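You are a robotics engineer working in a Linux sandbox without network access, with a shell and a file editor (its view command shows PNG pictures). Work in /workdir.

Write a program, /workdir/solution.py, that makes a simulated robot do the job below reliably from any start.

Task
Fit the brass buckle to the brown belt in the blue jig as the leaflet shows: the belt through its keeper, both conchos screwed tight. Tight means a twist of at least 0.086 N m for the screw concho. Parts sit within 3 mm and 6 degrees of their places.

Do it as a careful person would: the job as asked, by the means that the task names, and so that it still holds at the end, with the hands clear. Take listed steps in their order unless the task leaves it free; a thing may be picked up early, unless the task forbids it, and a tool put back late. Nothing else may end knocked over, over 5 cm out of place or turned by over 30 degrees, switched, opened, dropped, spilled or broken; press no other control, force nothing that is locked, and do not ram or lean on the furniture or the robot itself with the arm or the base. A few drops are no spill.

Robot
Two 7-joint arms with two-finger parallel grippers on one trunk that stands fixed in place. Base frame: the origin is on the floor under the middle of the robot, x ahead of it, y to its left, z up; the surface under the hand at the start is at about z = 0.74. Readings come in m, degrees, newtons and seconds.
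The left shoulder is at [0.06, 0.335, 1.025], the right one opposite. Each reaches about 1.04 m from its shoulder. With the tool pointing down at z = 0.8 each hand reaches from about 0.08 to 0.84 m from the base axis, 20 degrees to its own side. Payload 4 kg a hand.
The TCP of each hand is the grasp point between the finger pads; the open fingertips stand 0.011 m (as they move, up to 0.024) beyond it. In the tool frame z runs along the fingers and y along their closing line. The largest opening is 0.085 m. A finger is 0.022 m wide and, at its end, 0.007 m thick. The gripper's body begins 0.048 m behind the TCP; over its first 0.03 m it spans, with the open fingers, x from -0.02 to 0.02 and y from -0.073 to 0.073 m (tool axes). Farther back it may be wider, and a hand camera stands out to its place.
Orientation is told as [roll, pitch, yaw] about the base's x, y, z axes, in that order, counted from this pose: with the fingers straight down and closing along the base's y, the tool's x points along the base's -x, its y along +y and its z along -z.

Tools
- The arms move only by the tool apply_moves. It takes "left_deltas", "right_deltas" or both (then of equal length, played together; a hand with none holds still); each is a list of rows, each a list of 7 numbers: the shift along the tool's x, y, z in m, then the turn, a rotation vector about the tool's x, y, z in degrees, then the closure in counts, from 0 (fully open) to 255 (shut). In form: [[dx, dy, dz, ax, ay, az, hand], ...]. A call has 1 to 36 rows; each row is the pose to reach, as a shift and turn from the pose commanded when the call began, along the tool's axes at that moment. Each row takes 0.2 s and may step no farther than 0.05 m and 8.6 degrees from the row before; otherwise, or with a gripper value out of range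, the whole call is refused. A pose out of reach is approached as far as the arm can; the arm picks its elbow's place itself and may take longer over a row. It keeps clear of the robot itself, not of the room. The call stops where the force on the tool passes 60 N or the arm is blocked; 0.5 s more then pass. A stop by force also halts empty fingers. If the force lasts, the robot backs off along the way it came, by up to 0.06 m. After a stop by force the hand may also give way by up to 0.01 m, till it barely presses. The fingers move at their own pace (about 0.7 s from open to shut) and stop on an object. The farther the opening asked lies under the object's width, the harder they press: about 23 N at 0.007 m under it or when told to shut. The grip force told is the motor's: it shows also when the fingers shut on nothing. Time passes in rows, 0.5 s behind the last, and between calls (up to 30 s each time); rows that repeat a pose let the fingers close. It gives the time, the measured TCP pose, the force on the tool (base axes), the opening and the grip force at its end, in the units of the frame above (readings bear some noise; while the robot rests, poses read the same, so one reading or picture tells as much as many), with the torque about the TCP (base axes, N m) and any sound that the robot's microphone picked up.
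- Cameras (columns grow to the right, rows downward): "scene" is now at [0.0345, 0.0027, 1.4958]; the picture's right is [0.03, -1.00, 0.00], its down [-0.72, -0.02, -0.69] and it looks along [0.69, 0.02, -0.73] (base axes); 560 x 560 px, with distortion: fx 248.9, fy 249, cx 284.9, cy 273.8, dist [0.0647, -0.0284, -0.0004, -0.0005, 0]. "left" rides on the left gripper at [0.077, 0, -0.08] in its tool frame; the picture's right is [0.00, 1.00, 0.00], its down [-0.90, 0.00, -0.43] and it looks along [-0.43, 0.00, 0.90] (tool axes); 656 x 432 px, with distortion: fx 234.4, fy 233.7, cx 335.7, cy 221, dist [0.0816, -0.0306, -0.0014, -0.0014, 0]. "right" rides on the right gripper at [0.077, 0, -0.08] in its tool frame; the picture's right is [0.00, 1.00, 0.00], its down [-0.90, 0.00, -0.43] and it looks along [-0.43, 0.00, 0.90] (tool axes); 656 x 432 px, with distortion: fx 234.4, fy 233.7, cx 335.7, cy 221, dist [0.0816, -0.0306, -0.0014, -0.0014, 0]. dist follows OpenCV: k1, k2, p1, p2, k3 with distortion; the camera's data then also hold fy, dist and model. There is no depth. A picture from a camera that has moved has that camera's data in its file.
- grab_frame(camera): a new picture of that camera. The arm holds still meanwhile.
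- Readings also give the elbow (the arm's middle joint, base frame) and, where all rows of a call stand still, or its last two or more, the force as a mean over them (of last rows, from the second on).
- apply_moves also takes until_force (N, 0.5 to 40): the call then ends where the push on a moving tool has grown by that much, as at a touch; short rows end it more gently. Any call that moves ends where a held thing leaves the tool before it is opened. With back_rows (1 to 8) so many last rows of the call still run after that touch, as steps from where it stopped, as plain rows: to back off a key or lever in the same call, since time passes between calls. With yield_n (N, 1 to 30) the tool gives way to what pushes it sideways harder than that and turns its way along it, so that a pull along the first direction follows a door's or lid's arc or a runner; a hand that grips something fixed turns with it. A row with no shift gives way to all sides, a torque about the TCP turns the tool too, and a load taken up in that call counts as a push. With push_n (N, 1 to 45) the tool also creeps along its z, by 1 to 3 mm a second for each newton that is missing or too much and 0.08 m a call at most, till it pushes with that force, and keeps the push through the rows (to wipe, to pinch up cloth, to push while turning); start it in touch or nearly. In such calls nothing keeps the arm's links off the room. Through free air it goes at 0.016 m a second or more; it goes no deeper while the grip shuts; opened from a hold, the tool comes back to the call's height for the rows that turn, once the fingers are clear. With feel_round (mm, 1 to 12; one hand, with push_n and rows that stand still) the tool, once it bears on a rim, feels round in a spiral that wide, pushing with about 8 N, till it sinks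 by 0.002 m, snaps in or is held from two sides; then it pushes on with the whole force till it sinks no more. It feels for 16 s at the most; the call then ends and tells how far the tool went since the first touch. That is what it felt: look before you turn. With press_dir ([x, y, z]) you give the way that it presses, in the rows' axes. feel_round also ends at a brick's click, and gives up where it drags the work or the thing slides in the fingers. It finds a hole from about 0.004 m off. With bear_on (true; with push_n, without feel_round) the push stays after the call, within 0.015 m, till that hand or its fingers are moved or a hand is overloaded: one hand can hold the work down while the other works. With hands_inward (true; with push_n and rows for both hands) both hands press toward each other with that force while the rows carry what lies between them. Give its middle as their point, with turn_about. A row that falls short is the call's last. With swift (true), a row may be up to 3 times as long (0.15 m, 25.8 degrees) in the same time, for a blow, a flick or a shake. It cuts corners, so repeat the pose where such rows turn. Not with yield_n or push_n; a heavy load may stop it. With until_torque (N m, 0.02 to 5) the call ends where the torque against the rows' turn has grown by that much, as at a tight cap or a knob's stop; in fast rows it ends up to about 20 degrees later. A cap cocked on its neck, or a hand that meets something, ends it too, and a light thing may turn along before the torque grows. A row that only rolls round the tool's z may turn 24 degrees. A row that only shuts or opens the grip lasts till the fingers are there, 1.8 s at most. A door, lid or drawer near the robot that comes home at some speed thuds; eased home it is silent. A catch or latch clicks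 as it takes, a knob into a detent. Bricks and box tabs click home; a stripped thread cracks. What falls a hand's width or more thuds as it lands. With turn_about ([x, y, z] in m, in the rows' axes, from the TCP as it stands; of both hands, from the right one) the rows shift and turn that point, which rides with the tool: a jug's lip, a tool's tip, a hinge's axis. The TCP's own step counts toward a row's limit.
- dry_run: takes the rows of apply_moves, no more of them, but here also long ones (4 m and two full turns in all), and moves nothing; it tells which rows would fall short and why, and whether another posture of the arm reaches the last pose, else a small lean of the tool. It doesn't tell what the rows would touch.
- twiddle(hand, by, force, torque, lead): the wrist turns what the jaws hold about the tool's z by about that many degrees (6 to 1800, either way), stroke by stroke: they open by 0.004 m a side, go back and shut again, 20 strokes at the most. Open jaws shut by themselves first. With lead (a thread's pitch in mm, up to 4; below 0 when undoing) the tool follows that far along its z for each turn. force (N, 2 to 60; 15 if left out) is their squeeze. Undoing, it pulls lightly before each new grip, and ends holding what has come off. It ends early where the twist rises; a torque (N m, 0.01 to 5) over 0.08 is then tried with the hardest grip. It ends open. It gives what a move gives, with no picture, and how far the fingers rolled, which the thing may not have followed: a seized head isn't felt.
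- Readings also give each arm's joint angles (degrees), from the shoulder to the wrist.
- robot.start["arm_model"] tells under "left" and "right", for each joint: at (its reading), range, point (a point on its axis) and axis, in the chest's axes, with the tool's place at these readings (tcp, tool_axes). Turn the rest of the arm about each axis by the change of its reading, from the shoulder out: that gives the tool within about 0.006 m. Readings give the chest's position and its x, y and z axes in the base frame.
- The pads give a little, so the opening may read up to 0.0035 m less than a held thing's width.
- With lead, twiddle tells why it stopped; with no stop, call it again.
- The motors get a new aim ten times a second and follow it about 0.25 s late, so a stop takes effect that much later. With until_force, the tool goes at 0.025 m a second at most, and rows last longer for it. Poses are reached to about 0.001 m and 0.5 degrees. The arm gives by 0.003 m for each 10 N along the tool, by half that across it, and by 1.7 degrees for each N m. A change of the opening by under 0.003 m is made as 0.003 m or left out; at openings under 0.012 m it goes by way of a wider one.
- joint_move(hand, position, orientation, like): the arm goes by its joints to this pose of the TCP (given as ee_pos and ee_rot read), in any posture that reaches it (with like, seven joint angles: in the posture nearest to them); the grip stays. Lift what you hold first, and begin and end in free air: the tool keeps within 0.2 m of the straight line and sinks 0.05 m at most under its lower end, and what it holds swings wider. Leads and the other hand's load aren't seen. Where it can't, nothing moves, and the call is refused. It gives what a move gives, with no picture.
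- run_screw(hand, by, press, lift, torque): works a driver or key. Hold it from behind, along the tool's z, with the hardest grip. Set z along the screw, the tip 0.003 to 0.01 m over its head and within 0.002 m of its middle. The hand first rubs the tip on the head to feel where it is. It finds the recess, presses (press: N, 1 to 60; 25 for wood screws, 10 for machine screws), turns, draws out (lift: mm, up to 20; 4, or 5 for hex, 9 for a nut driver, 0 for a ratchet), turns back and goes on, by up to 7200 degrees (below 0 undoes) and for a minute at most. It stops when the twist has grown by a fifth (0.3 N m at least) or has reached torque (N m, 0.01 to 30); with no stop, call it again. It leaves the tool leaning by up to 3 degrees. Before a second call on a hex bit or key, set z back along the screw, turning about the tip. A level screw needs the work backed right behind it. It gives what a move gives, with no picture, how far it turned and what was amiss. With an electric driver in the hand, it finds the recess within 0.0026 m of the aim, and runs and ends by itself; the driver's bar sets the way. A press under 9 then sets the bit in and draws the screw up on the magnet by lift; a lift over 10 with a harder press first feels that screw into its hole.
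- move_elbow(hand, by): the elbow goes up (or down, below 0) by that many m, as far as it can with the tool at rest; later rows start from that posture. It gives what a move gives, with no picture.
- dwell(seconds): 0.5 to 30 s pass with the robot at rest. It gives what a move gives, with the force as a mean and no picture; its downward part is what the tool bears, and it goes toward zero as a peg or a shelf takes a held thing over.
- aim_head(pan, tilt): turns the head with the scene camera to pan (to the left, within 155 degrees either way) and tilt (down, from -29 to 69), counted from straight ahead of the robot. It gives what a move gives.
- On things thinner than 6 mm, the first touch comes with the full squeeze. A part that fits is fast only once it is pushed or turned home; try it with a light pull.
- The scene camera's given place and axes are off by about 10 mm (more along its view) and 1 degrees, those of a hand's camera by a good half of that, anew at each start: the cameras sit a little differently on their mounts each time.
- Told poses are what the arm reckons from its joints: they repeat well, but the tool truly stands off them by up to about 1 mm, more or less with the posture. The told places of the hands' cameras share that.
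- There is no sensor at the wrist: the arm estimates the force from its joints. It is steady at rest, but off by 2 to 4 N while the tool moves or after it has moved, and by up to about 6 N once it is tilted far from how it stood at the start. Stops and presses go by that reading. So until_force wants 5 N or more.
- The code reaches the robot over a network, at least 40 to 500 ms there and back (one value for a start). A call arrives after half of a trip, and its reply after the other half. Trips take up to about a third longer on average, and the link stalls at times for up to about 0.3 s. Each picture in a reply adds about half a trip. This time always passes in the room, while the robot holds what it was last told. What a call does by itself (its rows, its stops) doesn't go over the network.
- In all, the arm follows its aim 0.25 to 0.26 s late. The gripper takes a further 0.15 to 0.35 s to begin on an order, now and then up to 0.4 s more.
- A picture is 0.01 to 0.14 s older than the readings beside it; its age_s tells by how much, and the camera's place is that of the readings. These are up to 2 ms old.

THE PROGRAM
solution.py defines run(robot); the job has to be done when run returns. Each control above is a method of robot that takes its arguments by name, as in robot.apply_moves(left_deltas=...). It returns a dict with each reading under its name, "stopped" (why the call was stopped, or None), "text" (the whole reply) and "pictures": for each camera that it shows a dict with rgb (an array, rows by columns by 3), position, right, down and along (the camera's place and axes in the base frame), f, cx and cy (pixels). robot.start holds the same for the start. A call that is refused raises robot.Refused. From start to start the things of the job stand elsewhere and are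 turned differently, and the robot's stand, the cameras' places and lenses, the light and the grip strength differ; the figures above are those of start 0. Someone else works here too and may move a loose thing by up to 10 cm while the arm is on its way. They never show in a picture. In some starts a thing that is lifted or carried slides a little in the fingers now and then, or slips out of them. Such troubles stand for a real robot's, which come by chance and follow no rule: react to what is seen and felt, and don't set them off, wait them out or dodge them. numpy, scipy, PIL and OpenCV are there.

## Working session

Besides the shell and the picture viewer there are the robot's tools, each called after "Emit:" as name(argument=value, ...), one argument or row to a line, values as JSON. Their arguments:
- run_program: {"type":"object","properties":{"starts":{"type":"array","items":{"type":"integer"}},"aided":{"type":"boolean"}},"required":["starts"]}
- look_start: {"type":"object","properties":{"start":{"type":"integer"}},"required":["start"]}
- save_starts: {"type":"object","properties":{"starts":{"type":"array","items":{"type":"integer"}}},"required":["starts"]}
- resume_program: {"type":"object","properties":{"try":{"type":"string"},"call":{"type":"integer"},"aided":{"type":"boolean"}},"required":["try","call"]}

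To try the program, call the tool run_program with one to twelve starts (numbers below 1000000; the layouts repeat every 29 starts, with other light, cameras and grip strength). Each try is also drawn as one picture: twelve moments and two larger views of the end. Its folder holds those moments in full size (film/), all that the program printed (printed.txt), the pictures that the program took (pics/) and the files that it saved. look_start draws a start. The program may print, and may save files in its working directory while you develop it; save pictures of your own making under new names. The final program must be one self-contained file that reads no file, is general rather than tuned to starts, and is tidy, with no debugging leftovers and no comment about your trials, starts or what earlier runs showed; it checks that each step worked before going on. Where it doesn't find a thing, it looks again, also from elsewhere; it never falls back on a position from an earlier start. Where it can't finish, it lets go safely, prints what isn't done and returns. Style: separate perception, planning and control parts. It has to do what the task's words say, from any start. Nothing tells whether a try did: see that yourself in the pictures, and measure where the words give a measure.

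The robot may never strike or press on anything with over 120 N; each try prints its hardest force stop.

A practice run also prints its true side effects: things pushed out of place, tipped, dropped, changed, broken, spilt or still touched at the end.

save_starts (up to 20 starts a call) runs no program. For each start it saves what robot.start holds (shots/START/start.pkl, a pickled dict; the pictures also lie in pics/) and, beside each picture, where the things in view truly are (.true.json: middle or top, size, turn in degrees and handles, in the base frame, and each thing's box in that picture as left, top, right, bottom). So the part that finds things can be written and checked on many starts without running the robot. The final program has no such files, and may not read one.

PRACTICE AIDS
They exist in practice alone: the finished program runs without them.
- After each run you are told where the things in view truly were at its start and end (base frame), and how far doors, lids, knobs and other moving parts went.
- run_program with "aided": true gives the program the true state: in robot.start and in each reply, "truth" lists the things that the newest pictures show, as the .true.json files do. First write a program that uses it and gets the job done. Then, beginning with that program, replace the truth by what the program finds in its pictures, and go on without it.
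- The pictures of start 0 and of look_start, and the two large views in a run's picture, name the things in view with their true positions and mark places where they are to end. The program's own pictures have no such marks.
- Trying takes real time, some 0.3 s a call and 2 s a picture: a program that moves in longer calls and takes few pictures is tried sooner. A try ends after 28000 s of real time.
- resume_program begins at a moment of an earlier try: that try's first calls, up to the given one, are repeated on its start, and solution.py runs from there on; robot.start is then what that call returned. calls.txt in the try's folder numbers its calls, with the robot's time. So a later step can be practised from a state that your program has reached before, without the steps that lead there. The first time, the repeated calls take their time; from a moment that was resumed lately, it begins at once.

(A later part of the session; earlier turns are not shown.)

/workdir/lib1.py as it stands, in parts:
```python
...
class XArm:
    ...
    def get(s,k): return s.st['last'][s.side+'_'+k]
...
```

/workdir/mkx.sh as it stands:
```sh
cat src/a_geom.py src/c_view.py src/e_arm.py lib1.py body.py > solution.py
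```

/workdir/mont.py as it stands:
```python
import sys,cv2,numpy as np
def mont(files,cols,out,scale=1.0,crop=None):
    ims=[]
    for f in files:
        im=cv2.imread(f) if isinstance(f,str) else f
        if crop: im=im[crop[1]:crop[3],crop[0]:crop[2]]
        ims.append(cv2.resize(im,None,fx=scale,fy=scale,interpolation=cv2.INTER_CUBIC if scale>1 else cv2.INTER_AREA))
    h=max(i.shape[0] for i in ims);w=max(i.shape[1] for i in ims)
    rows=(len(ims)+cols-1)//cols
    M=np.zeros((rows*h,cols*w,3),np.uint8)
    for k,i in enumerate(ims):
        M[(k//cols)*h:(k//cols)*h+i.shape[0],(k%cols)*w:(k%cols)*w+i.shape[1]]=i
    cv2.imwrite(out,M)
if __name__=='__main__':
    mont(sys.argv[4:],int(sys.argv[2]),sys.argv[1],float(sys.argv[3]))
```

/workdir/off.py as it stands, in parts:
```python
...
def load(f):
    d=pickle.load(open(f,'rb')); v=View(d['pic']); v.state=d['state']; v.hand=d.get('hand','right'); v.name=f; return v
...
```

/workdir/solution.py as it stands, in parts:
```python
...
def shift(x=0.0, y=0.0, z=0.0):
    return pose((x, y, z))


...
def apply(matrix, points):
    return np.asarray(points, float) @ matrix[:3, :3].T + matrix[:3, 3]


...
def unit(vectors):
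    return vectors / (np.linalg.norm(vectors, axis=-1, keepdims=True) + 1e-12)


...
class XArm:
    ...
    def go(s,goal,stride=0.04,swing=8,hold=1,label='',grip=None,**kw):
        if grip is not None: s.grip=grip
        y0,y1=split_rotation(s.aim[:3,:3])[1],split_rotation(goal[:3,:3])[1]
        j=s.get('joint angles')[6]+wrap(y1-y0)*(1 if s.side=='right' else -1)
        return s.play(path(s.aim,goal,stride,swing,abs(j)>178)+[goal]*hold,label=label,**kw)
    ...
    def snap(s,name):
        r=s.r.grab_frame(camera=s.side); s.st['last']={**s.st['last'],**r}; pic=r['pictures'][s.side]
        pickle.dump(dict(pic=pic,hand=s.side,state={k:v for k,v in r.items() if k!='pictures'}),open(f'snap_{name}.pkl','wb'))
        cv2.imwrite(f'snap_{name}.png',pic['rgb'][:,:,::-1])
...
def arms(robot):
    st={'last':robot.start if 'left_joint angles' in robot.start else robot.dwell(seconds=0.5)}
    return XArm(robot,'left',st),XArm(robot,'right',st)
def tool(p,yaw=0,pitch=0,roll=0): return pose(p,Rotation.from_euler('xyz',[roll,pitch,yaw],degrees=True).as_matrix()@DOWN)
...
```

```bash
cd /workdir && cat src/a_geom.py src/c_view.py src/e_arm.py
```

```text
"""Fits the brass buckle to the brown belt in the blue jig.

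The order is the leaflet's: buckle into the jig, keeper into its slot, belt
through the keeper, then both conchos.  Lengths are in m and angles in degrees
unless noted; a pose is a 4 x 4 matrix.
"""
from dataclasses import dataclass, field

import cv2
import numpy as np
from scipy import ndimage
from scipy.spatial.transform import Rotation

MM = 0.001


# ============================================================== geometry

def pose(position=(0, 0, 0), rotation=np.eye(3)):
    matrix = np.eye(4)
    matrix[:3, :3] = rotation
    matrix[:3, 3] = position
    return matrix


def shift(x=0.0, y=0.0, z=0.0):
    return pose((x, y, z))


def turn(axis, degrees):
    return pose(rotation=Rotation.from_euler(axis, degrees, degrees=True).as_matrix())


def inverse(matrix):
    return pose(-matrix[:3, :3].T @ matrix[:3, 3], matrix[:3, :3].T)


def apply(matrix, points):
    return np.asarray(points, float) @ matrix[:3, :3].T + matrix[:3, 3]


def from_twist(twist):
    """The pose for a shift (m) followed by a rotation vector (rad)."""
    return pose(twist[:3], Rotation.from_rotvec(twist[3:]).as_matrix())


def to_twist(matrix):
    return np.r_[matrix[:3, 3], Rotation.from_matrix(matrix[:3, :3]).as_rotvec()]


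def unit(vectors):
    return vectors / (np.linalg.norm(vectors, axis=-1, keepdims=True) + 1e-12)


def wrap(degrees):
    return (degrees + 180.0) % 360.0 - 180.0


def heading(matrix):
    """The direction of a pose's x axis, seen from above."""
    return np.degrees(np.arctan2(matrix[1, 0], matrix[0, 0]))


def tilt(matrix):
    return np.degrees(np.arccos(np.clip(matrix[2, 2], -1.0, 1.0)))


class Prism:
    """A convex outline drawn out along an axis; all given in mm."""

    def __init__(self, outline, low, high, axis="z", stuff=None):
        outline = np.asarray(outline, float)
        count = len(outline)
        order = {"x": [2, 0, 1], "y": [0, 2, 1], "z": [0, 1, 2]}[axis]
        rings = [np.c_[outline, np.full(count, end)][:, order] for end in (low, high)]
        self.stuff = stuff
        self.corners = np.vstack(rings) * MM
        here, ahead = np.arange(count), (np.arange(count) + 1) % count
        along = np.array([0.0, 0.0, 1.0])[order]
        sides = np.cross(self.corners[ahead] - self.corners[here], along)
        normals = unit(np.vstack([sides, along, along]))
        anchors = self.corners[np.r_[here, 0, count]]
        inward = ((anchors - self.corners.mean(0)) * normals).sum(1) < 0
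        normals[inward] *= -1
        self.normals, self.offsets = normals, (normals * anchors).sum(1)
        ends = np.full(count, count)
        # Each edge: its two corners, then its two faces.
        self.edges = np.vstack([np.c_[here, ahead, here, ends],
                                np.c_[here + count, ahead + count, here, ends + 1],
                                np.c_[ahead, ahead + count, here, ahead]])

    def cast(self, origin, rays):
        """Distance along each ray to the solid (inf for a miss) and the face that it meets."""
        slope = rays @ self.normals.T
        slope[np.abs(slope) < 1e-9] = 1e-9
        reach = (self.offsets - self.normals @ origin) / slope
        entries = np.where(slope < 0, reach, -np.inf)
        near, far = entries.max(1), np.where(slope > 0, reach, np.inf).min(1)
        return np.where((near <= far) & (near > 0), near, np.inf), entries.argmax(1)


def box(xs, ys, zs, stuff=None):
    outline = [(xs[0], ys[0]), (xs[1], ys[0]), (xs[1], ys[1]), (xs[0], ys[1])]
    return Prism(outline, zs[0], zs[1], stuff=stuff)


def circle(radius, centre=(0, 0), sides=24):
    angles = np.arange(sides) * 2 * np.pi / sides
    return np.c_[np.cos(angles), np.sin(angles)] * radius + centre


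class Shape:
    """A rigid thing made of prisms, with points along their edges."""

    def __init__(self, stuff, prisms, spacing=1.5 * MM):
        self.prisms = prisms
        for prism in prisms:
            prism.stuff = prism.stuff or stuff
        self.corners = np.vstack([prism.corners for prism in prisms])
        self.middle = (self.corners.min(0) + self.corners.max(0)) / 2
        self.radius = np.linalg.norm(self.corners - self.middle, axis=1).max()
        points, tangents, faces, self.links = [], [], [], []
        base = 0
        for prism in prisms:
            for first, second, face_a, face_b in prism.edges:
                start, span = prism.corners[first], prism.corners[second] - prism.corners[first]
                count = max(1, int(np.linalg.norm(span) / spacing))
                for share in (np.arange(count) + 0.5) / count:
                    points.append(start + share * span)
                    tangents.append(span)
                    faces.append(prism.normals[[face_a, face_b]])
                    self.links.append((base + first, base + second, share))
            base += len(prism.corners)
        self.points, self.tangents, self.faces = np.array(points), unit(np.array(tangents)), np.array(faces)


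@dataclass
class Body:
    """A shape at a pose."""
    shape: Shape
    pose: np.ndarray


def cast(bodies, origin, rays):
    """For unit rays from one origin: the distance, normal, material and body of what they meet."""
    depth, normals = np.full(len(rays), np.inf), np.zeros((len(rays), 3))
    stuff, owner = np.full(len(rays), WOOD), np.full(len(rays), -1)
    for index, body in enumerate(bodies):
        start, local = apply(inverse(body.pose), origin), rays @ body.pose[:3, :3]
        towards = body.shape.middle - start
        near = np.flatnonzero(towards @ towards - (local @ towards) ** 2 < body.shape.radius ** 2)
        for prism in body.shape.prisms if len(near) else ():
            distance, face = prism.cast(start, local[near])
            closer = distance < depth[near]
            hit = near[closer]
            depth[hit], stuff[hit], owner[hit] = distance[closer], prism.stuff, index
            normals[hit] = prism.normals[face[closer]] @ body.pose[:3, :3].T
    return depth, normals, stuff, owner


WOOD, BLUE, BRASS, LEATHER, STEEL, RUBBER, UNKNOWN = range(7)


# ============================================================== perception: pictures and edges

class View:
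    """One picture, its lens and the camera's pose."""

    def __init__(self, picture):
        self.rgb = picture["rgb"].astype(np.float32)
        self.focal = np.array([picture["f"], picture.get("fy", picture["f"])])
        self.centre = np.array([picture["cx"], picture["cy"]])
        self.lens = np.array(picture.get("dist", np.zeros(5)), float)
        left, _, right = np.linalg.svd(np.c_[picture["right"], picture["down"], picture["along"]])
        self.told = pose(picture["position"], left @ right)
        self.pose = self.told
        radii = np.linspace(0.0, 1.65, 166)
        growth = 1 + 3 * self.lens[0] * radii ** 2 + 5 * self.lens[1] * radii ** 4 + 7 * self.lens[4] * radii ** 6
        self.widest = radii[np.cumprod(growth > 0.55) > 0].max()

    def _bend(self, flat):
        k1, k2, p1, p2, k3 = self.lens
        x, y = flat[..., 0], flat[..., 1]
        square = x * x + y * y
        gain = 1 + square * (k1 + square * (k2 + square * k3))
        return np.stack([x * gain + 2 * p1 * x * y + p2 * (square + 2 * x * x),
                         y * gain + p1 * (square + 2 * y * y) + 2 * p2 * x * y], -1)

    def project(self, points, margin=2):
        """Pixels of points in the base frame, and which of them lie in the picture."""
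        local = apply(inverse(self.pose), points)
        flat = local[..., :2] / np.maximum(local[..., 2:], 1e-3)
        inside = np.linalg.norm(flat, axis=-1) < self.widest
        pixels = self._bend(np.where(inside[..., None], flat, 0.0)) * self.focal + self.centre
        size = np.array(self.rgb.shape[1::-1]) - 1
        return pixels, inside & (pixels >= margin).all(-1) & (pixels <= size - margin).all(-1)

    def local_rays(self, pixels):
        bent = (np.asarray(pixels, float) - self.centre) / self.focal
        flat = bent.copy()
        for _ in range(10):
            flat = np.clip(flat + bent - self._bend(flat), -2.0, 2.0)
        return unit(np.concatenate([flat, np.ones_like(flat[..., :1])], -1))

    def rays(self, pixels):
        return self.local_rays(pixels) @ self.pose[:3, :3].T

    def cast(self, bodies, pixels):
        return cast(bodies, self.pose[:3, 3], self.rays(pixels))

    def at_height(self, pixels, height):
        rays, origin = self.rays(pixels), self.pose[:3, 3]
        return origin + rays * (height - origin[2]) / np.minimum(rays[..., 2:], -1e-3)

    def sample(self, pixels, image=None):
        """Values at a two-dimensional array of pixels."""
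        pixels = pixels.astype(np.float32)
        return cv2.remap(self.rgb if image is None else image, pixels[..., 0], pixels[..., 1],
                         cv2.INTER_LINEAR, borderMode=cv2.BORDER_REPLICATE)


@dataclass
class Edges:
    """Edge points of a shape, each with the plane through the camera in which it was seen."""
    index: np.ndarray
    planes: np.ndarray
    weights: np.ndarray
    expected: int

    def errors(self, local_points):
        """How far, in pixels, these points in the camera's frame lie off their planes."""
        return (self.planes * unit(local_points)).sum(1)


COLOURS = np.array([(150, 138, 105), (45, 66, 100), (140, 108, 36), (80, 50, 42),
                    (170, 172, 175), (32, 33, 34), (128, 128, 128)], float)


def clear_edges(view, body, others, margin=2.2):
    """The edge points of a body that are in plain sight and have no second edge within a margin of pixels.

    Gives their indices, pixels, directions across the edge and the materials on both sides."""
    shape, origin = body.shape, view.pose[:3, 3]
    points = apply(body.pose, shape.points)
    facing = np.einsum("nfk,nk->nf", shape.faces, (origin - points) @ body.pose[:3, :3]) > 0
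    sharp = (shape.faces[:, 0] * shape.faces[:, 1]).sum(1) < 0.8
    pixels, inside = view.project(points, margin=6)
    index = np.flatnonzero(inside & facing.any(1) & (sharp | ~facing.all(1)))
    bodies = [body, *others]
    distance = np.linalg.norm(points[index] - origin, axis=1)
    index = index[cast(bodies, origin, unit(points[index] - origin))[0] > distance - 0.3 * MM]
    pixels = pixels[index]
    along = view.project(points[index] + 0.1 * MM * shape.tangents[index] @ body.pose[:3, :3].T)[0] - pixels
    across = unit(along)[:, ::-1] * (1, -1)
    probes = pixels + np.array([-margin, -0.3, 0.3, margin])[:, None, None] * across
    depth, normals, stuff, _ = view.cast(bodies, probes.reshape(-1, 2))
    depth, normals, stuff = np.minimum(depth, 9).reshape(4, -1), normals.reshape(4, -1, 3), stuff.reshape(4, -1)

    def alike(a, b, step):
        return ((stuff[a] == stuff[b]) & (np.linalg.norm(normals[a] - normals[b], axis=1) < 0.55)
                & (np.abs(depth[a] - depth[b]) < step))

    good = alike(0, 1, 5 * MM) & alike(2, 3, 5 * MM) & ~alike(1, 2, 2.5 * MM) & (stuff != UNKNOWN).all(0)
    return index[good], pixels[good], across[good], stuff[1:3, good].T


def find_edges(view, body, others, reach, creases=True, margin=2.2):
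    """Looks for each of a body's edge points within a reach of pixels."""
    index, pixels, across, stuff = clear_edges(view, body, others, margin)
    mixed = stuff[:, 0] != stuff[:, 1]
    if not creases:
        index, pixels, across, stuff, mixed = (a[mixed] for a in (index, pixels, across, stuff, mixed))
    if not len(index):
        return Edges(index, np.zeros((0, 3)), np.zeros(0), 0)
    step = 0.25
    offsets = np.arange(-reach - 3, reach + 3 + step, step)
    along = across[:, ::-1] * (1, -1)
    line = pixels[:, None] + offsets[None, :, None] * across[:, None]
    profile = np.mean([view.sample(line + side * along[:, None]) for side in (-1, 0, 1)], axis=0)
    slope = ndimage.gaussian_filter1d(profile, 0.6 / step, axis=1, order=1, mode="nearest") / step
    size = np.linalg.norm(slope, axis=2)

    # Between two materials the change of colour has to go the expected way.
    logs = np.log(profile + 12)
    change = ndimage.gaussian_filter1d(logs, 1.0 / step, axis=1, order=1, mode="nearest") / step
    wanted = np.log(COLOURS[stuff[:, 1]] + 12) - np.log(COLOURS[stuff[:, 0]] + 12)
    shade = np.where(np.isin(stuff, (RUBBER, STEEL)).any(1), 0.0, 0.85)[:, None]
    wanted = unit(wanted - shade * wanted.mean(1, keepdims=True))
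    change = change - shade[:, None] * change.mean(2, keepdims=True)
    score = np.where(mixed[:, None], np.einsum("nsk,nk->ns", change, wanted) / 0.02, size / 3.0)

    peak = (size[:, 1:-1] >= size[:, :-2]) & (size[:, 1:-1] > size[:, 2:]) & (np.abs(offsets[1:-1]) <= reach)
    ranking = np.where(peak, score[:, 1:-1] * np.exp(-0.5 * (offsets[1:-1] / reach) ** 2), 0.0)
    best, rows = ranking.argmax(1) + 1, np.arange(len(index))
    before, top, after = (size[rows, best + side] for side in (-1, 0, 1))
    offset = offsets[best] + step * 0.5 * (before - after) / np.minimum(before - 2 * top + after, -1e-6)
    found = (ranking.max(1) > 0) & (score[rows, best] > 1.0)
    spot = pixels + np.where(found, offset, 0.0)[:, None] * across
    planes = unit(np.cross(view.local_rays(spot - 0.5 * along), view.local_rays(spot + 0.5 * along)))
    planes /= (planes * view.local_rays(spot + across)).sum(1, keepdims=True)
    weights = np.clip(top / 12.0, 0.2, 1.0) * np.where(mixed, 1.0, 0.6)
    return Edges(index[found], planes[found], weights[found], len(index))


# ============================================================== control: one arm

DOWN = np.diag([-1.0, 1.0, -1.0])
FULL_OPENING = 85 * MM


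class Trouble(Exception):
    """A step did not work."""


def tip_length(opening):
    """How far the fingertips stand beyond the TCP: they swing forward as they shut."""
    return np.sqrt((57.1 * MM) ** 2 - (opening / 2 - 5.5 * MM) ** 2) - 32.5 * MM


def split_rotation(rotation):
    """A tool's rotation as a lean (a level rotation vector) after a yaw."""
    axis = np.cross([0.0, 0.0, -1.0], rotation[:, 2])
    lean = unit(axis) * np.arctan2(np.linalg.norm(axis), -rotation[2, 2])
    return lean, heading(Rotation.from_rotvec(-lean).as_matrix() @ rotation @ DOWN)


def join_rotation(lean, yaw):
    return Rotation.from_rotvec(lean).as_matrix() @ turn("z", yaw)[:3, :3] @ DOWN


def path(start, goal, stride, swing, long_way=False):
    """Poses along a straight line, at most a stride (m) and a swing (degrees) apart."""
    (lean_a, yaw_a), (lean_b, yaw_b) = split_rotation(start[:3, :3]), split_rotation(goal[:3, :3])
    spin = wrap(yaw_b - yaw_a)
    if long_way:
        spin -= np.copysign(360.0, spin)
    span = goal[:3, 3] - start[:3, 3]
    angle = abs(spin) + np.degrees(np.linalg.norm(lean_b - lean_a))
    count = max(1, int(np.ceil(max(np.linalg.norm(span) / stride, angle / swing))))
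    return [pose(start[:3, 3] + share * span, join_rotation(lean_a + share * (lean_b - lean_a), yaw_a + share * spin))
            for share in np.arange(1, count + 1) / count]
```

```bash
cd /workdir && cat off.py fitjig.py fitparts.py; cat runs/008_start0/calls.txt | cut -c1-200 | tail -60
```

```text
"offline helpers"
import pickle,glob,sys
exec(open('/workdir/src/a_geom.py').read()); exec(open('/workdir/src/c_view.py').read())
from mont import mont
def load(f):
    d=pickle.load(open(f,'rb')); v=View(d['pic']); v.state=d['state']; v.hand=d.get('hand','right'); v.name=f; return v
def overlay(v,bodies,others=(),scale=3,pad=15,gain=1.4,allp=True,edges=None):
    im=np.clip(cv2.resize(v.rgb,None,fx=scale,fy=scale,interpolation=cv2.INTER_CUBIC)*gain,0,255).astype(np.uint8)[:,:,::-1].copy()
    P=[]
    for b in bodies:
        idx,px,ac,st=clear_edges(v,b,[o for o in [*bodies,*others] if o is not b],margin=0.35 if allp else 2.2)
        P.append(px)
        for p in px: cv2.circle(im,tuple(np.round(((p+0.5)*scale-0.5)*16).astype(int)),12,(0,0,255),-1,cv2.LINE_AA,4)
    P=np.vstack(P)
    if len(P)==0 or pad is None: return im
    lo=np.maximum((P.min(0)-pad)*scale,0).astype(int); hi=((P.max(0)+pad)*scale).astype(int)
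    return im[lo[1]:hi[1],lo[0]:hi[0]]
def bundle(views,make,params,free,poses,mounts,extra=lambda v:[],reaches=(6,4,3,2,2,1.5,1.5),arm=(0.4e-3,0.1),fixmount=False,deltas=None,pose_sig=None,psig=2.0,margin=2.2):
    "views have .key (mount key) and .pkey (pose key); fits shape params, poses, mounts and per-view deltas"
    for v in views:
        if not hasattr(v,'delta'): v.delta=np.eye(4)
    mk=sorted({v.key for v in views}); pk=sorted({v.pkey for v in views})
    p0=dict(params); poses0=dict(poses)
    n=len(free)+6*(len(mk)+len(pk)+len(views))
    for reach in reaches:
        sh=make(params); L=np.array(sh.links); a,b,s=L[:,0].astype(int),L[:,1].astype(int),L[:,2:]
        D=[]
        for f in free:
            q=dict(params); q[f]+=0.01; c=(np.vstack([p.corners for p in make(q).prisms])-sh.corners)/0.01
            D.append(c[a]*(1-s)+c[b]*s)
        D=np.array(D).reshape(len(free),len(sh.points),3)
        H=np.zeros((n,n));g=np.zeros(n);allr=[]
        for i,v in enumerate(views):
            v.pose=v.told@v.delta@mounts[v.key]
            body=Body(sh,poses[v.pkey]); e=find_edges(v,body,extra(v),reach,creases=reach<=3,margin=margin)
            T=inverse(v.pose)@body.pose; P=sh.points[e.index]; Pc=apply(T,P); r=e.errors(Pc)
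            G=e.planes/np.linalg.norm(Pc,axis=1,keepdims=True); Gb=G@T[:3,:3]
            J=np.zeros((len(r),n))
            J[:,:len(free)]=np.einsum('fnk,nk->nf',D[:,e.index],Gb)
            o=len(free)+6*mk.index(v.key); J[:,o:o+6]=-np.c_[G,np.cross(Pc,G)]
            o=len(free)+6*(len(mk)+pk.index(v.pkey)); J[:,o:o+6]=np.c_[Gb,np.cross(P,Gb)]
            o=len(free)+6*(len(mk)+len(pk)+i); J[:,o:o+6]=-np.c_[G,np.cross(Pc,G)]
            w=e.weights/(1+(r/(0.25*reach))**2)/1.0**2
            H+=J.T@(J*w[:,None]); g+=J.T@(w*r); allr.append(r); v.rms=np.median(np.abs(r)) if len(r) else 9; v.n=(len(r),e.expected)
        sig=[psig]*len(free); x=[params[f]-p0[f] for f in free]
        for k in mk: sig+=([1e-7]*6 if fixmount else [0.006]*3+[0.012]*3); x+=list(to_twist(mounts[k])*(0 if fixmount else 1))
        for k in pk: sig+=list(pose_sig if pose_sig is not None else [0.01,0.01,1e-6,1e-6,1e-6,0.1]); x+=list(to_twist(inverse(poses0[k])@poses[k]))
        for v in views: sig+=[arm[0]]*3+[np.radians(arm[1])]*3; x+=list(to_twist(v.delta))
        W=1/np.array(sig)**2; dx=-np.linalg.solve(H+np.diag(W),g+W*np.array(x))
        sd=np.sqrt(np.diag(np.linalg.inv(H+np.diag(W))))
        for j,f in enumerate(free): params[f]+=dx[j]
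        o=len(free)
        for k in mk: mounts[k]=mounts[k]@from_twist(dx[o:o+6]); o+=6
        for k in pk: poses[k]=poses[k]@from_twist(dx[o:o+6]); o+=6
        for v in views: v.delta=v.delta@from_twist(dx[o:o+6]); o+=6; v.pose=v.told@v.delta@mounts[v.key]
        print(reach,'median',np.median(np.abs(np.concatenate(allr))).round(3),len(np.concatenate(allr)))
    print('  '.join(f'{f}={params[f]:.2f}({sd[j]:.2f})' for j,f in enumerate(free)))
    for k in mk: t=to_twist(mounts[k]); print('mount',k,(t[:3]*1000).round(2),np.degrees(t[3:]).round(3))
    for k in pk: print('pose',k,poses[k][:3,3].round(4),round(heading(poses[k]),2),round(tilt(poses[k]),2))
    return params
CAM_IN_TOOL=pose((0.077,0,-0.08),np.c_[[0,1,0],unit(np.array([-0.9022,0,-0.4312])),unit(np.array([-0.4312,0,0.9022]))])
HAND=Shape(UNKNOWN,[Prism([(s*38,14),(s*58,14),(s*85,-50),(s*30,-50)],-22,22,'x') for s in (1,-1)])
def hand(v): return [Body(HAND,v.told@inverse(CAM_IN_TOOL)@inverse(pose()) if not hasattr(v,'tool') else v.tool)]
from off import *
# jig frame: x along the belt (towards the coil), y across
def make(p):
    g=type('P',(),p)
    pr=[box((-g.b1,g.b1),(-g.bw,g.bw),(0,g.bz)), box((g.s0,g.pe),(-g.ew,g.ew),(g.bz,g.ez)), box((g.pe,g.k0),(-g.cw,g.cw),(g.bz,g.pz)),
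        box((g.k0,g.k1),(-g.kw,g.kw),(g.bz,g.kz)), box((g.k1,g.t1),(-g.tw,g.tw),(g.bz,g.tz)),
        Prism([(g.s0,g.ez),(g.s1,g.ez),(g.s1,g.sc),(g.s2,g.sz),(g.s0,g.sz)],-g.ew,g.ew,'y')]
    for s in (1,-1):
        pr+=[Prism([(s*g.pw,g.bz),(s*g.ow,g.bz),(s*g.ow,g.lz),(s*g.cw,g.lz),(s*g.pw,g.cz)],g.r0,g.k0,'x'),
             Prism([(g.r0,s*g.rw),(g.r0,s*g.ow),(g.r1,s*g.ow),(g.r1,s*g.fw),(g.f0,s*g.rw)],g.lz,g.rz),
             Prism([(s*g.kw,g.bz),(s*g.ow,g.bz),(s*g.ow,g.qz),(s*g.qw,g.qz),(s*g.kw,g.qc)],g.q0,g.q1,'x')]
        for x in (-g.x1,g.x1): pr.append(Prism(circle(g.sr,(x,s*g.sy),16),g.bz,g.bz+0.3,stuff=STEEL))
    return Shape(BLUE,pr)
P=dict(b1=133,bw=42,bz=13,s0=-130.3,s1=-119,s2=-120.5,sc=23,sz=24.2,pe=18.7,ew=12.8,ez=19,k0=32.5,k1=46.3,cw=12.6,pz=23,kw=20,kz=19,t1=131,tw=24,tz=23,pw=11.2,ow=28,lz=23.3,cz=21.8,r0=-66.3,r1=30.4,f0=19,rw=16.8,fw=20.2,rz=26,qz=25.3,qw=21.3,qc=23.5,q0=32.7,q1=46.3,x1=123.75,sy=33.1,sr=4)
if __name__=='__main__':
    V=[];W=[]
    for f in [f'runs/004_start0/snap_j{k:02d}.pkl' for k in (0,1,2,3,7,10,11,18,19,20,21,22,23,24,25,26,27,28)]: v=load(f); v.key='0r'; v.pkey='0r'; V.append(v)
    for f in sorted(glob.glob('runs/005_start1/snap_j*.pkl')): v=load(f); v.key='1l'; v.pkey='1l'; W.append(v)
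    _,poses,mounts=pickle.load(open('jig.pkl','rb'))
    if '1l' not in poses:
        mounts['1l']=np.eye(4); poses['1l']=shift(0.655,0.102,0.74)@turn('z',-90)
        bundle(W,make,P,[],poses,mounts,extra=hand,reaches=(20,14,8,5,3))
    bundle(V+W,make,P,list(P),poses,mounts,extra=hand,reaches=(3,3,2,2,1.5,1.5,1.5,1.2,1.2),margin=1.8)
    pickle.dump((P,poses,mounts),open('jig.pkl','wb'))
    for v in W: print(v.name[-7:],v.n,round(v.rms,2),(to_twist(v.delta)[:3]*1000).round(1),np.degrees(to_twist(v.delta)[3:]).round(2))
    b=Body(make(P),poses['1l'])
    mont([overlay(W[i],[b],hand(W[i]),gain=2.2,scale=2.4) for i in (2,5)],1,'v/m.png')
from off import *
import fitjig
def buckle(p):
    g=type('P',(),p)
    pr=[box((g.h,g.t),(-g.tw,g.tw),(0,g.tz)), box((g.h-g.hb,g.h),(-g.w,g.w),(0,g.z)),
        Prism([(g.f,-g.w+g.c),(g.f,g.w-g.c),(g.f+g.c,g.w),(g.f+g.fb,g.w),(g.f+g.fb,-g.w),(g.f+g.c,-g.w)],0,g.z),
        box((g.f-1,g.h-g.hb),(-g.pw,g.pw),(g.z,g.z+3))]
    for s in (1,-1): pr.append(box((g.f+g.fb,g.h-g.hb),(s*(g.w-g.sb),s*g.w),(0,g.z)))
    for x in (g.x1,g.x2): pr.append(Prism(circle(g.hr,(x,0),10),g.tz,g.tz+0.05,stuff=RUBBER))
    return Shape(BRASS,pr,spacing=1e-3)
PB=dict(h=-18,t=68,tw=11,tz=4,hb=6,w=23,z=9,f=-68,c=3,fb=6,sb=6,pw=1.5,x1=8,x2=52,hr=2.7)
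def keeper(p):
    g=type('P',(),p)
    pr=[box((-g.l,g.l),(-g.w,g.w),(0,g.b)),box((-g.l,g.l),(-g.w,g.w),(g.z-g.t,g.z))]
    for s in (1,-1): pr.append(box((-g.l,g.l),(s*g.i,s*g.w),(g.b,g.z-g.t)))
    return Shape(BRASS,pr,spacing=0.7e-3)
PK=dict(l=6,w=19.5,b=2,t=2,z=14.5,i=17.5)
def belt(p):
    g=type('P',(),p)
    pr=[Prism([(g.t,-g.w+g.c),(g.t,g.w-g.c),(g.t+g.cl,g.w),(g.x,g.w),(g.x,-g.w),(g.t+g.cl,-g.w)],0,g.z),
        Prism(circle(g.r,(g.x,g.cz),48),-g.cw,g.cw,'y')]
    for x in (g.x1,g.x2): pr.append(Prism(circle(g.hr,(x,0),10),g.z,g.z+0.05,stuff=RUBBER))
    return Shape(LEATHER,pr,spacing=1.5e-3)
PS=dict(t=-99.5,w=16,c=3,cl=3,x=66.5,z=4,r=33,cz=33,cw=16,x1=-75,x2=-31,hr=3)
if __name__=='__main__':
    P,poses,mounts=pickle.load(open('jig.pkl','rb'))
    W=[]
    for f in sorted(glob.glob('runs/005_start1/snap_j*.pkl')): v=load(f); v.key='1l'; v.pkey='1l'; W.append(v)
    P=dict(fitjig.P); poses['1l']=shift(0.655,0.1015,0.74)@turn('z',-90)
    bundle(W,fitjig.make,P,[],poses,mounts,extra=hand,reaches=(6,6,6,6,3,3,3,2))
    pickle.dump((P,poses,mounts),open('jig.pkl','wb'))
    def vs(pat,key,pkey):
        out=[]
        for f in sorted(glob.glob(pat)): v=load(f); v.key=key; v.pkey=pkey; out.append(v)
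        return out
    ims=[]
    V=vs('runs/005_start1/snap_u*.pkl','1l','a')+vs('runs/003_start0/snap_belt.pkl','0r','b')+vs('runs/004_start0/snap_k0[01].pkl','0r','b')
    ps={'a':shift(0.51,0.246,0.74)@turn('z',137),'b':shift(0.561,0.2,0.74)@turn('z',-167)}
    bundle(V,buckle,PB,[k for k in PB if k!='t'],ps,mounts,extra=hand,fixmount=True,reaches=(8,8,6,6,4,3,3,2,2,1.5),pose_sig=[.01,.01,.0005,1e-6,1e-6,.1])
    ims+=[overlay(V[i],[Body(buckle(PB),ps[V[i].pkey])],hand(V[i]),scale=2.5) for i in (1,7)]
    V=vs('runs/005_start1/snap_k*.pkl','1l','a')
    ps={'a':shift(0.571,0.377,0.74)@turn('z',123)}
    bundle(V,keeper,PK,list(PK),ps,mounts,extra=hand,fixmount=True,reaches=(6,6,4,3,3,2,2,1.5),pose_sig=[.01,.01,.0005,1e-6,1e-6,.1])
    ims+=[overlay(V[i],[Body(keeper(PK),ps[V[i].pkey])],hand(V[i]),scale=5) for i in (1,5)]
    V=vs('runs/004_start0/snap_b0*.pkl','0r','a')+vs('runs/003_start0/snap_belt.pkl','0r','a')
    ps={'a':shift(0.511,-0.033,0.74)@turn('z',-110)}
    bundle(V,belt,PS,[k for k in PS if k!='t'],ps,mounts,extra=hand,fixmount=True,reaches=(8,8,6,6,4,3,3,2,2,1.5),pose_sig=[.01,.01,.0005,1e-6,1e-6,.1])
    ims+=[overlay(V[i],[Body(belt(PS),ps[V[i].pkey])],hand(V[i]),scale=2) for i in (0,3)]
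    mont(ims,2,'v/m.png')
36 48.9 s apply_moves
37 50.3 s apply_moves
38 50.4 s grab_frame
39 52.5 s apply_moves
40 52.6 s grab_frame
41 56.0 s apply_moves
42 56.2 s grab_frame
43 57.6 s apply_moves
44 57.8 s grab_frame
45 61.0 s apply_moves
46 61.1 s grab_frame
47 62.4 s apply_moves
48 64.0 s apply_moves
49 64.1 s grab_frame
50 66.6 s apply_moves
51 70.2 s apply_moves
52 70.4 s grab_frame
53 72.7 s apply_moves
54 74.6 s apply_moves
55 74.7 s grab_frame
56 76.8 s apply_moves
57 76.9 s grab_frame
58 79.2 s apply_moves
59 79.3 s grab_frame
60 80.8 s apply_moves
61 81.0 s grab_frame
62 81.2 s grab_frame
63 83.9 s apply_moves
64 84.0 s grab_frame
65 84.2 s grab_frame
66 86.9 s apply_moves
67 90.7 s apply_moves
68 90.8 s grab_frame
69 94.9 s apply_moves
70 95.0 s grab_frame
71 95.2 s grab_frame
72 96.5 s apply_moves
73 98.5 s apply_moves
74 98.6 s grab_frame
75 98.8 s grab_frame
76 100.3 s apply_moves
77 104.0 s apply_moves
78 105.2 s apply_moves
79 105.3 s grab_frame
80 107.0 s apply_moves
81 108.4 s apply_moves
82 108.5 s grab_frame
83 109.8 s apply_moves
84 109.9 s grab_frame
85 111.2 s apply_moves
86 113.8 s apply_moves
87 115.4 s apply_moves
88 115.5 s grab_frame
89 115.7 s grab_frame
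90 117.2 s apply_moves
91 117.3 s grab_frame
92 117.5 s grab_frame
93 121.8 s apply_moves
94 121.9 s grab_frame
95 122.1 s grab_frame
```

```bash
cd /workdir && cat mont.py up.py; cat runs/008_start0/printed.txt | cut -c1-260 | tail -40; cat shots/0/pics/*scene*.true.json | python3 -c "
import json,sys
d=json.load(sys.stdin)
for t in (d if isinstance(d,list) else d.get('things',d)): print(t)
"
```

```text
import sys,cv2,numpy as np
def mont(files,cols,out,scale=1.0,crop=None):
    ims=[]
    for f in files:
        im=cv2.imread(f) if isinstance(f,str) else f
        if crop: im=im[crop[1]:crop[3],crop[0]:crop[2]]
        ims.append(cv2.resize(im,None,fx=scale,fy=scale,interpolation=cv2.INTER_CUBIC if scale>1 else cv2.INTER_AREA))
    h=max(i.shape[0] for i in ims);w=max(i.shape[1] for i in ims)
    rows=(len(ims)+cols-1)//cols
    M=np.zeros((rows*h,cols*w,3),np.uint8)
    for k,i in enumerate(ims):
        M[(k//cols)*h:(k//cols)*h+i.shape[0],(k%cols)*w:(k%cols)*w+i.shape[1]]=i
    cv2.imwrite(out,M)
if __name__=='__main__':
    mont(sys.argv[4:],int(sys.argv[2]),sys.argv[1],float(sys.argv[3]))
import cv2,sys
# up.py in out scale [x0 y0 x1 y1]  (rot 180 first)
im=cv2.imread(sys.argv[1])
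if len(sys.argv)>4:
    x0,y0,x1,y1=map(int,sys.argv[4:8]); im=im[y0:y1,x0:x1]
s=float(sys.argv[3])
cv2.imwrite(sys.argv[2],cv2.resize(im,None,fx=s,fy=s,interpolation=cv2.INTER_CUBIC))
   TRUTH drilled belt strap [0.511, -0.033, 0.823] -110.0 0 [0.79, 0.856]
79 r  [704.8, -224.3, 845.0] [0.0, 30.9, -90.0] err [0.3, -0.2, -0.3] F [2.2, 0.2, 0.2] T [-0.11, 0.24, 0.07] o 0.032 22.8
81 r  [704.3, -220.4, 820.5] [0.1, 30.9, -90.0] err [-0.2, 0.7, -0.3] F [1.6, 0.5, 0.1] T [-0.11, 0.12, 0.07] o 0.032 22.7
   TRUTH drilled belt strap [0.705, -0.148, 0.806] -90.0 4 [0.766, 0.845]
84 r  [704.7, -195.7, 815.0] [0.0, 32.8, -90.1] err [0.2, 0.2, 0.1] F [2.6, 0.9, -0.4] T [-0.15, 0.23, 0.09] o 0.032 23.4
   TRUTH belt keeper [0.705, -0.038, 0.769] 91.0 0 [0.761, 0.776]
   TRUTH drilled belt strap [0.706, -0.123, 0.803] -90.0 2 [0.766, 0.839]
87 r  [704.2, -172.2, 810.4] [-0.1, 34.3, -90.2] err [-0.3, -0.0, 0.0] F [2.0, 0.7, 0.4] T [-0.23, 0.1, 0.09] o 0.032 22.6
   TRUTH belt keeper [0.705, -0.038, 0.769] 91.0 0 [0.761, 0.776]
   TRUTH drilled belt strap [0.705, -0.099, 0.799] -90.0 0 [0.766, 0.833]
91 r  [704.2, -112.5, 809.1] [-0.2, 34.7, -90.1] err [-0.3, -0.1, 0.1] F [1.2, -0.1, 0.0] T [-0.07, -0.03, -0.03] o 0.032 22.7
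   TRUTH belt keeper [0.705, -0.038, 0.769] 91.0 0 [0.761, 0.776]
   TRUTH drilled belt strap [0.705, -0.039, 0.799] -90.0 0 [0.766, 0.832]
95 r  [705.0, -102.4, 807.9] [-0.2, 34.7, -90.1] err [0.5, -5.8, 0.0] F [1.6, -0.2, -0.2] T [-0.14, 0.13, 0.11] o 0.032 22.7 stopped in row 17 (right hand): force
   TRUTH brass buckle [0.705, 0.052, 0.764] -90.0 0 [0.76, 0.769]
   TRUTH belt keeper [0.705, -0.038, 0.769] 91.0 0 [0.761, 0.776]
   TRUTH drilled belt strap [0.706, -0.029, 0.798] -90.0 0 [0.764, 0.831]
96 r jaw [705.1, -102.3, 808.3] [-0.2, 34.7, -90.0] err [0.6, 0.1, 0.0] F [1.9, 0.4, 1.2] T [-0.08, 0.14, 0.07] o 0.0595 0.1
98 r  [706.1, -102.1, 888.5] [-0.1, 34.6, -90.0] err [1.6, 0.3, 0.2] F [1.8, 0.4, 0.8] T [-0.11, 0.15, -0.11] o 0.0595 0.1
   TRUTH brass buckle [0.705, 0.052, 0.764] -90.0 0 [0.76, 0.769]
   TRUTH belt keeper [0.705, -0.038, 0.769] 91.0 0 [0.761, 0.776]
   TRUTH drilled belt strap [0.706, -0.029, 0.797] -90.0 0 [0.764, 0.83]
100 l  [629.2, 139.8, 860.8] [-0.3, -19.9, 60.4] err [-0.8, -0.2, 0.8] F [0.1, 0.3, -0.6] T [-0.12, -0.03, -0.11] o 0.0488 0.0
104 r  [693.0, -216.1, 875.7] [0.1, 19.8, -164.8] err [0.4, 0.6, 0.3] F [-0.4, 0.8, 0.7] T [-0.05, -0.02, -0.08] o 0.0387 0.0
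105 r  [693.4, -216.6, 816.4] [0.1, 19.8, -164.7] err [0.8, 0.1, 1.0] F [-0.1, 0.8, 1.1] T [-0.02, -0.17, -0.22] o 0.0387 0.0
107 r  [693.2, -217.0, 786.0] [0.1, 19.8, -164.7] err [0.6, -0.3, 0.6] F [0.3, 1.8, 1.3] T [-0.2, 0.0, -0.25] o 0.0387 0.0
108 r jaw [693.6, -216.7, 788.8] [0.1, 20.0, -164.7] err [1.0, -0.0, 3.4] F [-0.4, 0.4, 5.0] T [-0.06, 0.0, -0.29] o 0.0 13.5
110 r  [693.4, -217.0, 796.0] [0.1, 19.9, -164.7] err [0.8, -0.3, -9.4] F [0.8, 0.8, 0.1] T [-0.07, 0.06, -0.29] o 0.0 19.2 stopped in row 3 (right hand): the held thing left the tool; the commanded pose is now the measured one
   TRUTH screw concho [0.706, -0.214, 0.758] -90.0 0 [0.749, 0.767]
   TRUTH screw concho [0.705, -0.266, 0.758] -90.0 0 [0.749, 0.767]
111 r  [693.0, -216.6, 875.4] [0.1, 19.8, -164.7] err [0.4, 0.1, 0.0] F [0.7, 1.0, 1.4] T [-0.11, 0.12, -0.18] o 0.0 18.5
114 r  [698.8, 30.4, 874.6] [0.1, 19.8, -114.8] err [-0.5, 0.1, -0.8] F [1.5, 0.7, 1.0] T [-0.1, 0.1, -0.11] o 0.0 18.8
115 r  [699.1, 30.4, 814.9] [0.1, 19.8, -114.9] err [-0.2, 0.1, -0.5] F [1.7, 0.0, 1.5] T [0.0, 0.21, 0.01] o 0.0 18.9
   TRUTH screw concho [0.705, -0.266, 0.758] -90.0 0 [0.749, 0.767]
117 r  [699.1, 29.9, 805.6] [0.1, 19.8, -114.9] err [-0.2, -0.4, -0.8] F [1.5, 1.2, 0.5] T [-0.13, 0.19, -0.08] o 0.0 18.2
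   TRUTH screw concho [0.705, -0.266, 0.758] -90.0 0 [0.749, 0.767]
122 r  [698.8, 30.1, 793.2] [0.1, 19.8, -114.9] err [-0.5, -0.2, 2.8] F [1.4, 0.9, 2.2] T [-0.15, 0.18, -0.01] o 0.0 13.1 stopped in row 18 (right hand): force
   TRUTH brass buckle [0.705, 0.052, 0.764] -90.0 0 [0.76, 0.769]
   TRUTH drilled belt strap [0.706, -0.029, 0.797] -90.0 0 [0.764, 0.83]
   TRUTH screw concho [0.705, -0.266, 0.758] -90.0 0 [0.749, 0.767]
{'name': 'brass buckle', 'centre': [0.561, 0.2, 0.744], 'size': [0.136, 0.046, 0.009], 'yaw': -167.0, 'tilt': 0, 'foot_top_z': [0.74, 0.749], 'box': [225, 292, 239, 325]}
{'name': 'belt keeper', 'centre': [0.662, 0.275, 0.747], 'size': [0.012, 0.039, 0.015], 'yaw': 11.0, 'tilt': 0, 'foot_top_z': [0.74, 0.754], 'box': [212, 283, 223, 289]}
{'name': 'drilled belt strap', 'centre': [0.511, -0.033, 0.773], 'size': [0.199, 0.032, 0.066], 'yaw': -110.0, 'tilt': 0, 'foot_top_z': [0.74, 0.806], 'box': [269, 309, 326, 332]}
{'name': 'screw concho', 'centre': [0.705, -0.214, 0.758], 'size': [0.022, 0.022, 0.018], 'yaw': -90.0, 'tilt': 0, 'foot_top_z': [0.749, 0.767]}
{'name': 'screw concho', 'centre': [0.705, -0.266, 0.758], 'size': [0.022, 0.022, 0.018], 'yaw': -90.0, 'tilt': 0, 'foot_top_z': [0.749, 0.767], 'box': [351, 276, 358, 281]}
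{'name': 'brass buckle prong', 'centre': [0.604, 0.21, 0.751], 'moves': 'turns', 'axis': [0.22, -0.97, 0.0], 'pivot': [0.581, 0.204, 0.747], 'now': -0.0, 'shut_open': [0.0, 75.0]}
```

```bash
cd /workdir && python3 - <<'E'
import cv2,numpy as np
ims=[]
for n in ('c0','c1'):
    im=cv2.imread(f'runs/008_start0/snap_{n}.png')
    im=im[150:400,200:480]
    ims.append(np.clip(cv2.resize(im,None,fx=3,fy=3,interpolation=cv2.INTER_CUBIC)*1.3,0,255).astype(np.uint8))
cv2.imwrite('v/c01.png',np.hstack(ims))
E
```

```text
(no output)
```

View /workdir/v/c01.png

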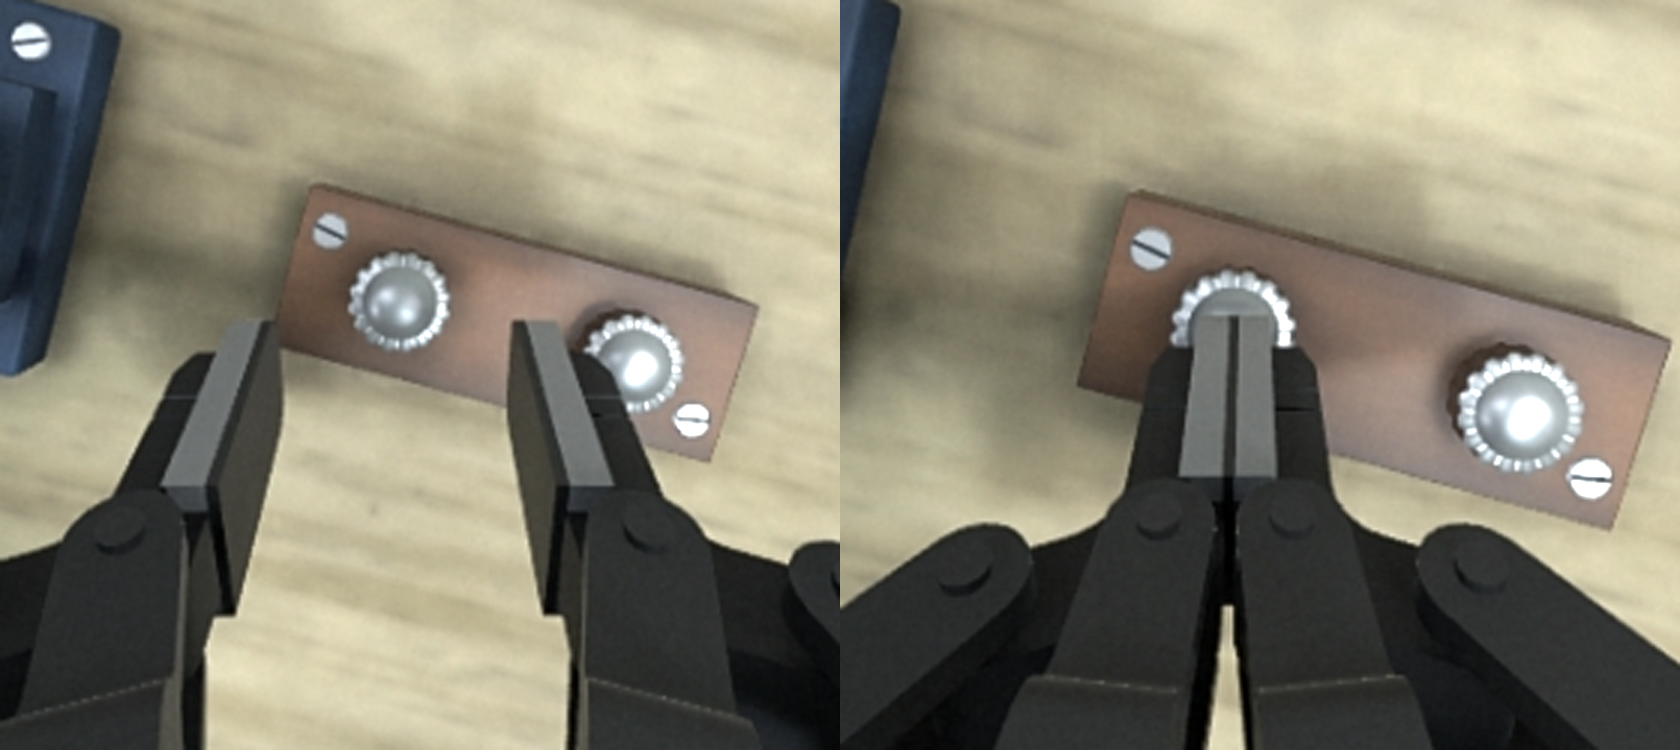

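```bash
cd /workdir && cat > body.py <<'E'
def run(robot):
    L,R=arms(robot)
    L.go(tool([0.60,0.2,0.90],60,-20))
    C=np.array([0.705,-0.24,0.755])
    k=0
    def look(yaw,pitch,dist,name):
        T=tool([0,0,0],yaw,pitch); cam=T@shift(0.077,0,-0.08); d=T[:3,:3]@unit(np.array([-0.4312,0,0.9022]))
        d=T[:3,:3]@unit(np.array([-0.25,0,0.95]))
        T[:3,3]=C-d*dist-cam[:3,3]
        R.go(T); R.snap(name)
    R.grip=0
    R.go(tool([0.66,-0.2,0.90],-90,0))
    look(-90,0,0.16,'h0'); look(-90,-25,0.16,'h1')
    look(-130,0,0.16,'h2');look(-170,10,0.16,'h3'); 
    R.go(tool([0.62,-0.2,0.90],-90,0))
    look(-20,-20,0.16,'h4'); look(0,-40,0.15,'h5'); look(0,-52,0.13,'h6'); look(-30,-45,0.14,'h7')
    R.go(tool([0.62,-0.2,0.90],-90,0))
E
./mkx.sh 2>/dev/null || sh mkx.sh; python3 - <<'E'
exec(open('/workdir/solution.py').read())
C=np.array([0.705,-0.24,0.755])
for yaw,pitch,dist in [(-90,0,.16),(-90,-25,.16),(-130,0,.16),(-170,10,.16),(-20,-20,.16),(0,-40,.15),(0,-52,.13),(-30,-45,.14)]:
    T=tool([0,0,0],yaw,pitch); cam=T@shift(0.077,0,-0.08)
    d=T[:3,:3]@unit(np.array([-0.25,0,0.95]))
    T[:3,3]=C-d*dist-cam[:3,3]
    w=apply(T,[0,0,-0.3095])
    print(T[:3,3].round(3),apply(T,[0.077,0,-0.08]).round(3),np.linalg.norm(w-[0.06,-0.33,1.025]).round(3))
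E
```

```text
[ 0.705 -0.276  0.83 ] [ 0.705 -0.199  0.91 ] 0.657
[ 0.705 -0.241  0.838] [ 0.705 -0.138  0.878] 0.688
[ 0.682 -0.268  0.83 ] [ 0.731 -0.209  0.91 ] 0.635
[ 0.657 -0.248  0.822] [ 0.718 -0.238  0.914] 0.558
[ 0.713 -0.243  0.838] [ 0.619 -0.209  0.886] 0.576
[ 0.693 -0.24   0.83 ] [ 0.583 -0.24   0.842] 0.445
[ 0.696 -0.24   0.818] [ 0.586 -0.24   0.806] 0.403
[ 0.696 -0.235  0.823] [ 0.6   -0.18   0.826] 0.492
```

Emit:
resume_program(
  try="runs/008_start0",
  call=75,
  aided=true,
)

```text
start 0: the program ran to its end; ended at 128 s after 20 calls; force stops 0; side effects: none; picture: runs/009_start0/film.png
truly, at the start (base frame, m): brass buckle middle [0.561, 0.2, 0.744], turned -167.0 degrees; belt keeper middle [0.662, 0.275, 0.747], turned 11.0 degrees; drilled belt strap middle [0.511, -0.033, 0.773], turned -110.0 degrees; screw concho middle [0.705, -0.214, 0.758], turned -90.0 degrees; screw concho middle [0.705, -0.266, 0.758], turned -90.0 degrees; brass buckle prong middle [0.604, 0.21, 0.751], turned to -0.0 degrees (shut 0.0, open 75.0)
truly, at the end (base frame, m): brass buckle middle [0.705, 0.052, 0.764], turned -90.0 degrees; belt keeper middle [0.705, -0.038, 0.769], turned 91.0 degrees; drilled belt strap middle [0.706, -0.029, 0.797], turned -90.0 degrees; screw concho middle [0.705, -0.214, 0.758], turned -90.0 degrees; screw concho middle [0.705, -0.266, 0.758], turned -90.0 degrees; brass buckle prong middle [0.705, 0.097, 0.771], turned to -0.0 degrees (shut 0.0, open 75.0); drive punch middle [0.77, 0.423, 0.782], turned -90.0 degrees; thumb nut middle [0.605, 0.475, 0.747], turned -90.0 degrees; drive punch middle [0.77, 0.459, 0.782], turned -90.0 degrees; drive punch middle [0.77, 0.495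, 0.782], turned -90.0 degrees; buckle leaflet middle [0.982, -0.102, 0.873], turned -79.0 degrees; stop pin middle [0.68, 0.545, 0.761], turned -90.0 degrees; thumb nut middle [0.605, 0.55, 0.747], turned -90.0 degrees; drive punch middle [0.77, 0.531, 0.782], turned -90.0 degrees; drive punch middle [0.77, 0.567, 0.782], turned -90.0 degrees
truly, parts that move: brass buckle prong turns from 0 (shut) to 75 (open) degrees: -0 at the start, -0 to -0 on the way, -0 at the end
100 l  [600.4, 200.3, 899.8] [-0.1, -20.2, 60.2] err [0.4, 0.3, -0.2] F [-0.4, 0.6, -0.5] T [-0.21, -0.01, -0.09] o 0.0488 0.0
102 r  [659.6, -199.5, 899.6] [0.1, -0.2, -90.2] err [-0.4, 0.5, -0.4] F [0.2, 0.1, 1.0] T [0.13, 0.03, -0.15] o 0.0852 0.2
104 r  [704.6, -276.1, 829.5] [0.1, -0.2, -90.2] err [-0.4, 0.2, -0.2] F [0.6, 0.7, 0.3] T [-0.14, 0.08, -0.08] o 0.0852 0.2
106 r  [704.3, -240.8, 838.2] [0.0, -24.9, -90.2] err [-0.7, 0.5, 0.1] F [-0.8, 1.6, 1.8] T [-0.08, -0.17, -0.21] o 0.0852 0.0
109 r  [681.3, -267.4, 829.8] [0.1, -0.2, -129.9] err [-0.4, 0.4, 0.1] F [1.4, 0.8, 1.8] T [-0.12, 0.23, -0.14] o 0.0852 0.0
111 r  [656.1, -248.3, 822.6] [0.2, 9.9, -169.9] err [-0.9, 0.2, 0.3] F [0.9, 0.6, 1.4] T [-0.03, 0.14, -0.16] o 0.0852 0.0
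115 r  [619.9, -199.4, 900.5] [-0.1, 0.0, -89.9] err [-0.1, 0.6, 0.5] F [0.9, 0.0, 0.7] T [-0.02, -0.01, -0.08] o 0.0852 0.0
118 r  [712.1, -242.0, 837.5] [0.0, -19.9, -20.1] err [-0.9, 0.9, -0.1] F [-0.4, 0.8, 1.7] T [-0.05, -0.11, -0.21] o 0.0852 0.1
120 r  [692.5, -239.3, 829.8] [-0.1, -40.2, 0.1] err [-0.4, 0.7, 0.0] F [0.6, 1.5, 1.8] T [-0.13, 0.2, -0.28] o 0.0852 0.1
122 r  [695.8, -239.1, 818.2] [-0.1, -51.8, 0.1] err [-0.2, 0.9, 0.4] F [0.0, 1.5, 2.0] T [-0.14, 0.14, -0.3] o 0.0852 0.1
125 r  [695.8, -235.0, 822.9] [0.1, -44.9, -30.2] err [-0.6, 0.0, -0.5] F [-0.4, 1.0, 1.6] T [0.07, 0.11, -0.28] o 0.0852 0.0
128 r  [619.9, -198.9, 900.3] [0.0, -0.3, -90.0] err [-0.1, 1.1, 0.3] F [0.5, 0.2, 0.5] T [0.02, 0.02, -0.12] o 0.0852 0.0
```

```bash
cd /workdir && python3 - <<'E'
import cv2,numpy as np
from mont import mont
ims=[]
for n in ('h1','h5','h6','h7'):
    im=cv2.imread(f'runs/009_start0/snap_{n}.png')
    im=im[110:250,210:460]
    ims.append(np.clip(cv2.resize(im,None,fx=3.6,fy=3.6,interpolation=cv2.INTER_CUBIC)*1.2,0,255).astype(np.uint8))
mont(ims,2,'v/h.png')
E
```

```text
(no output)
```

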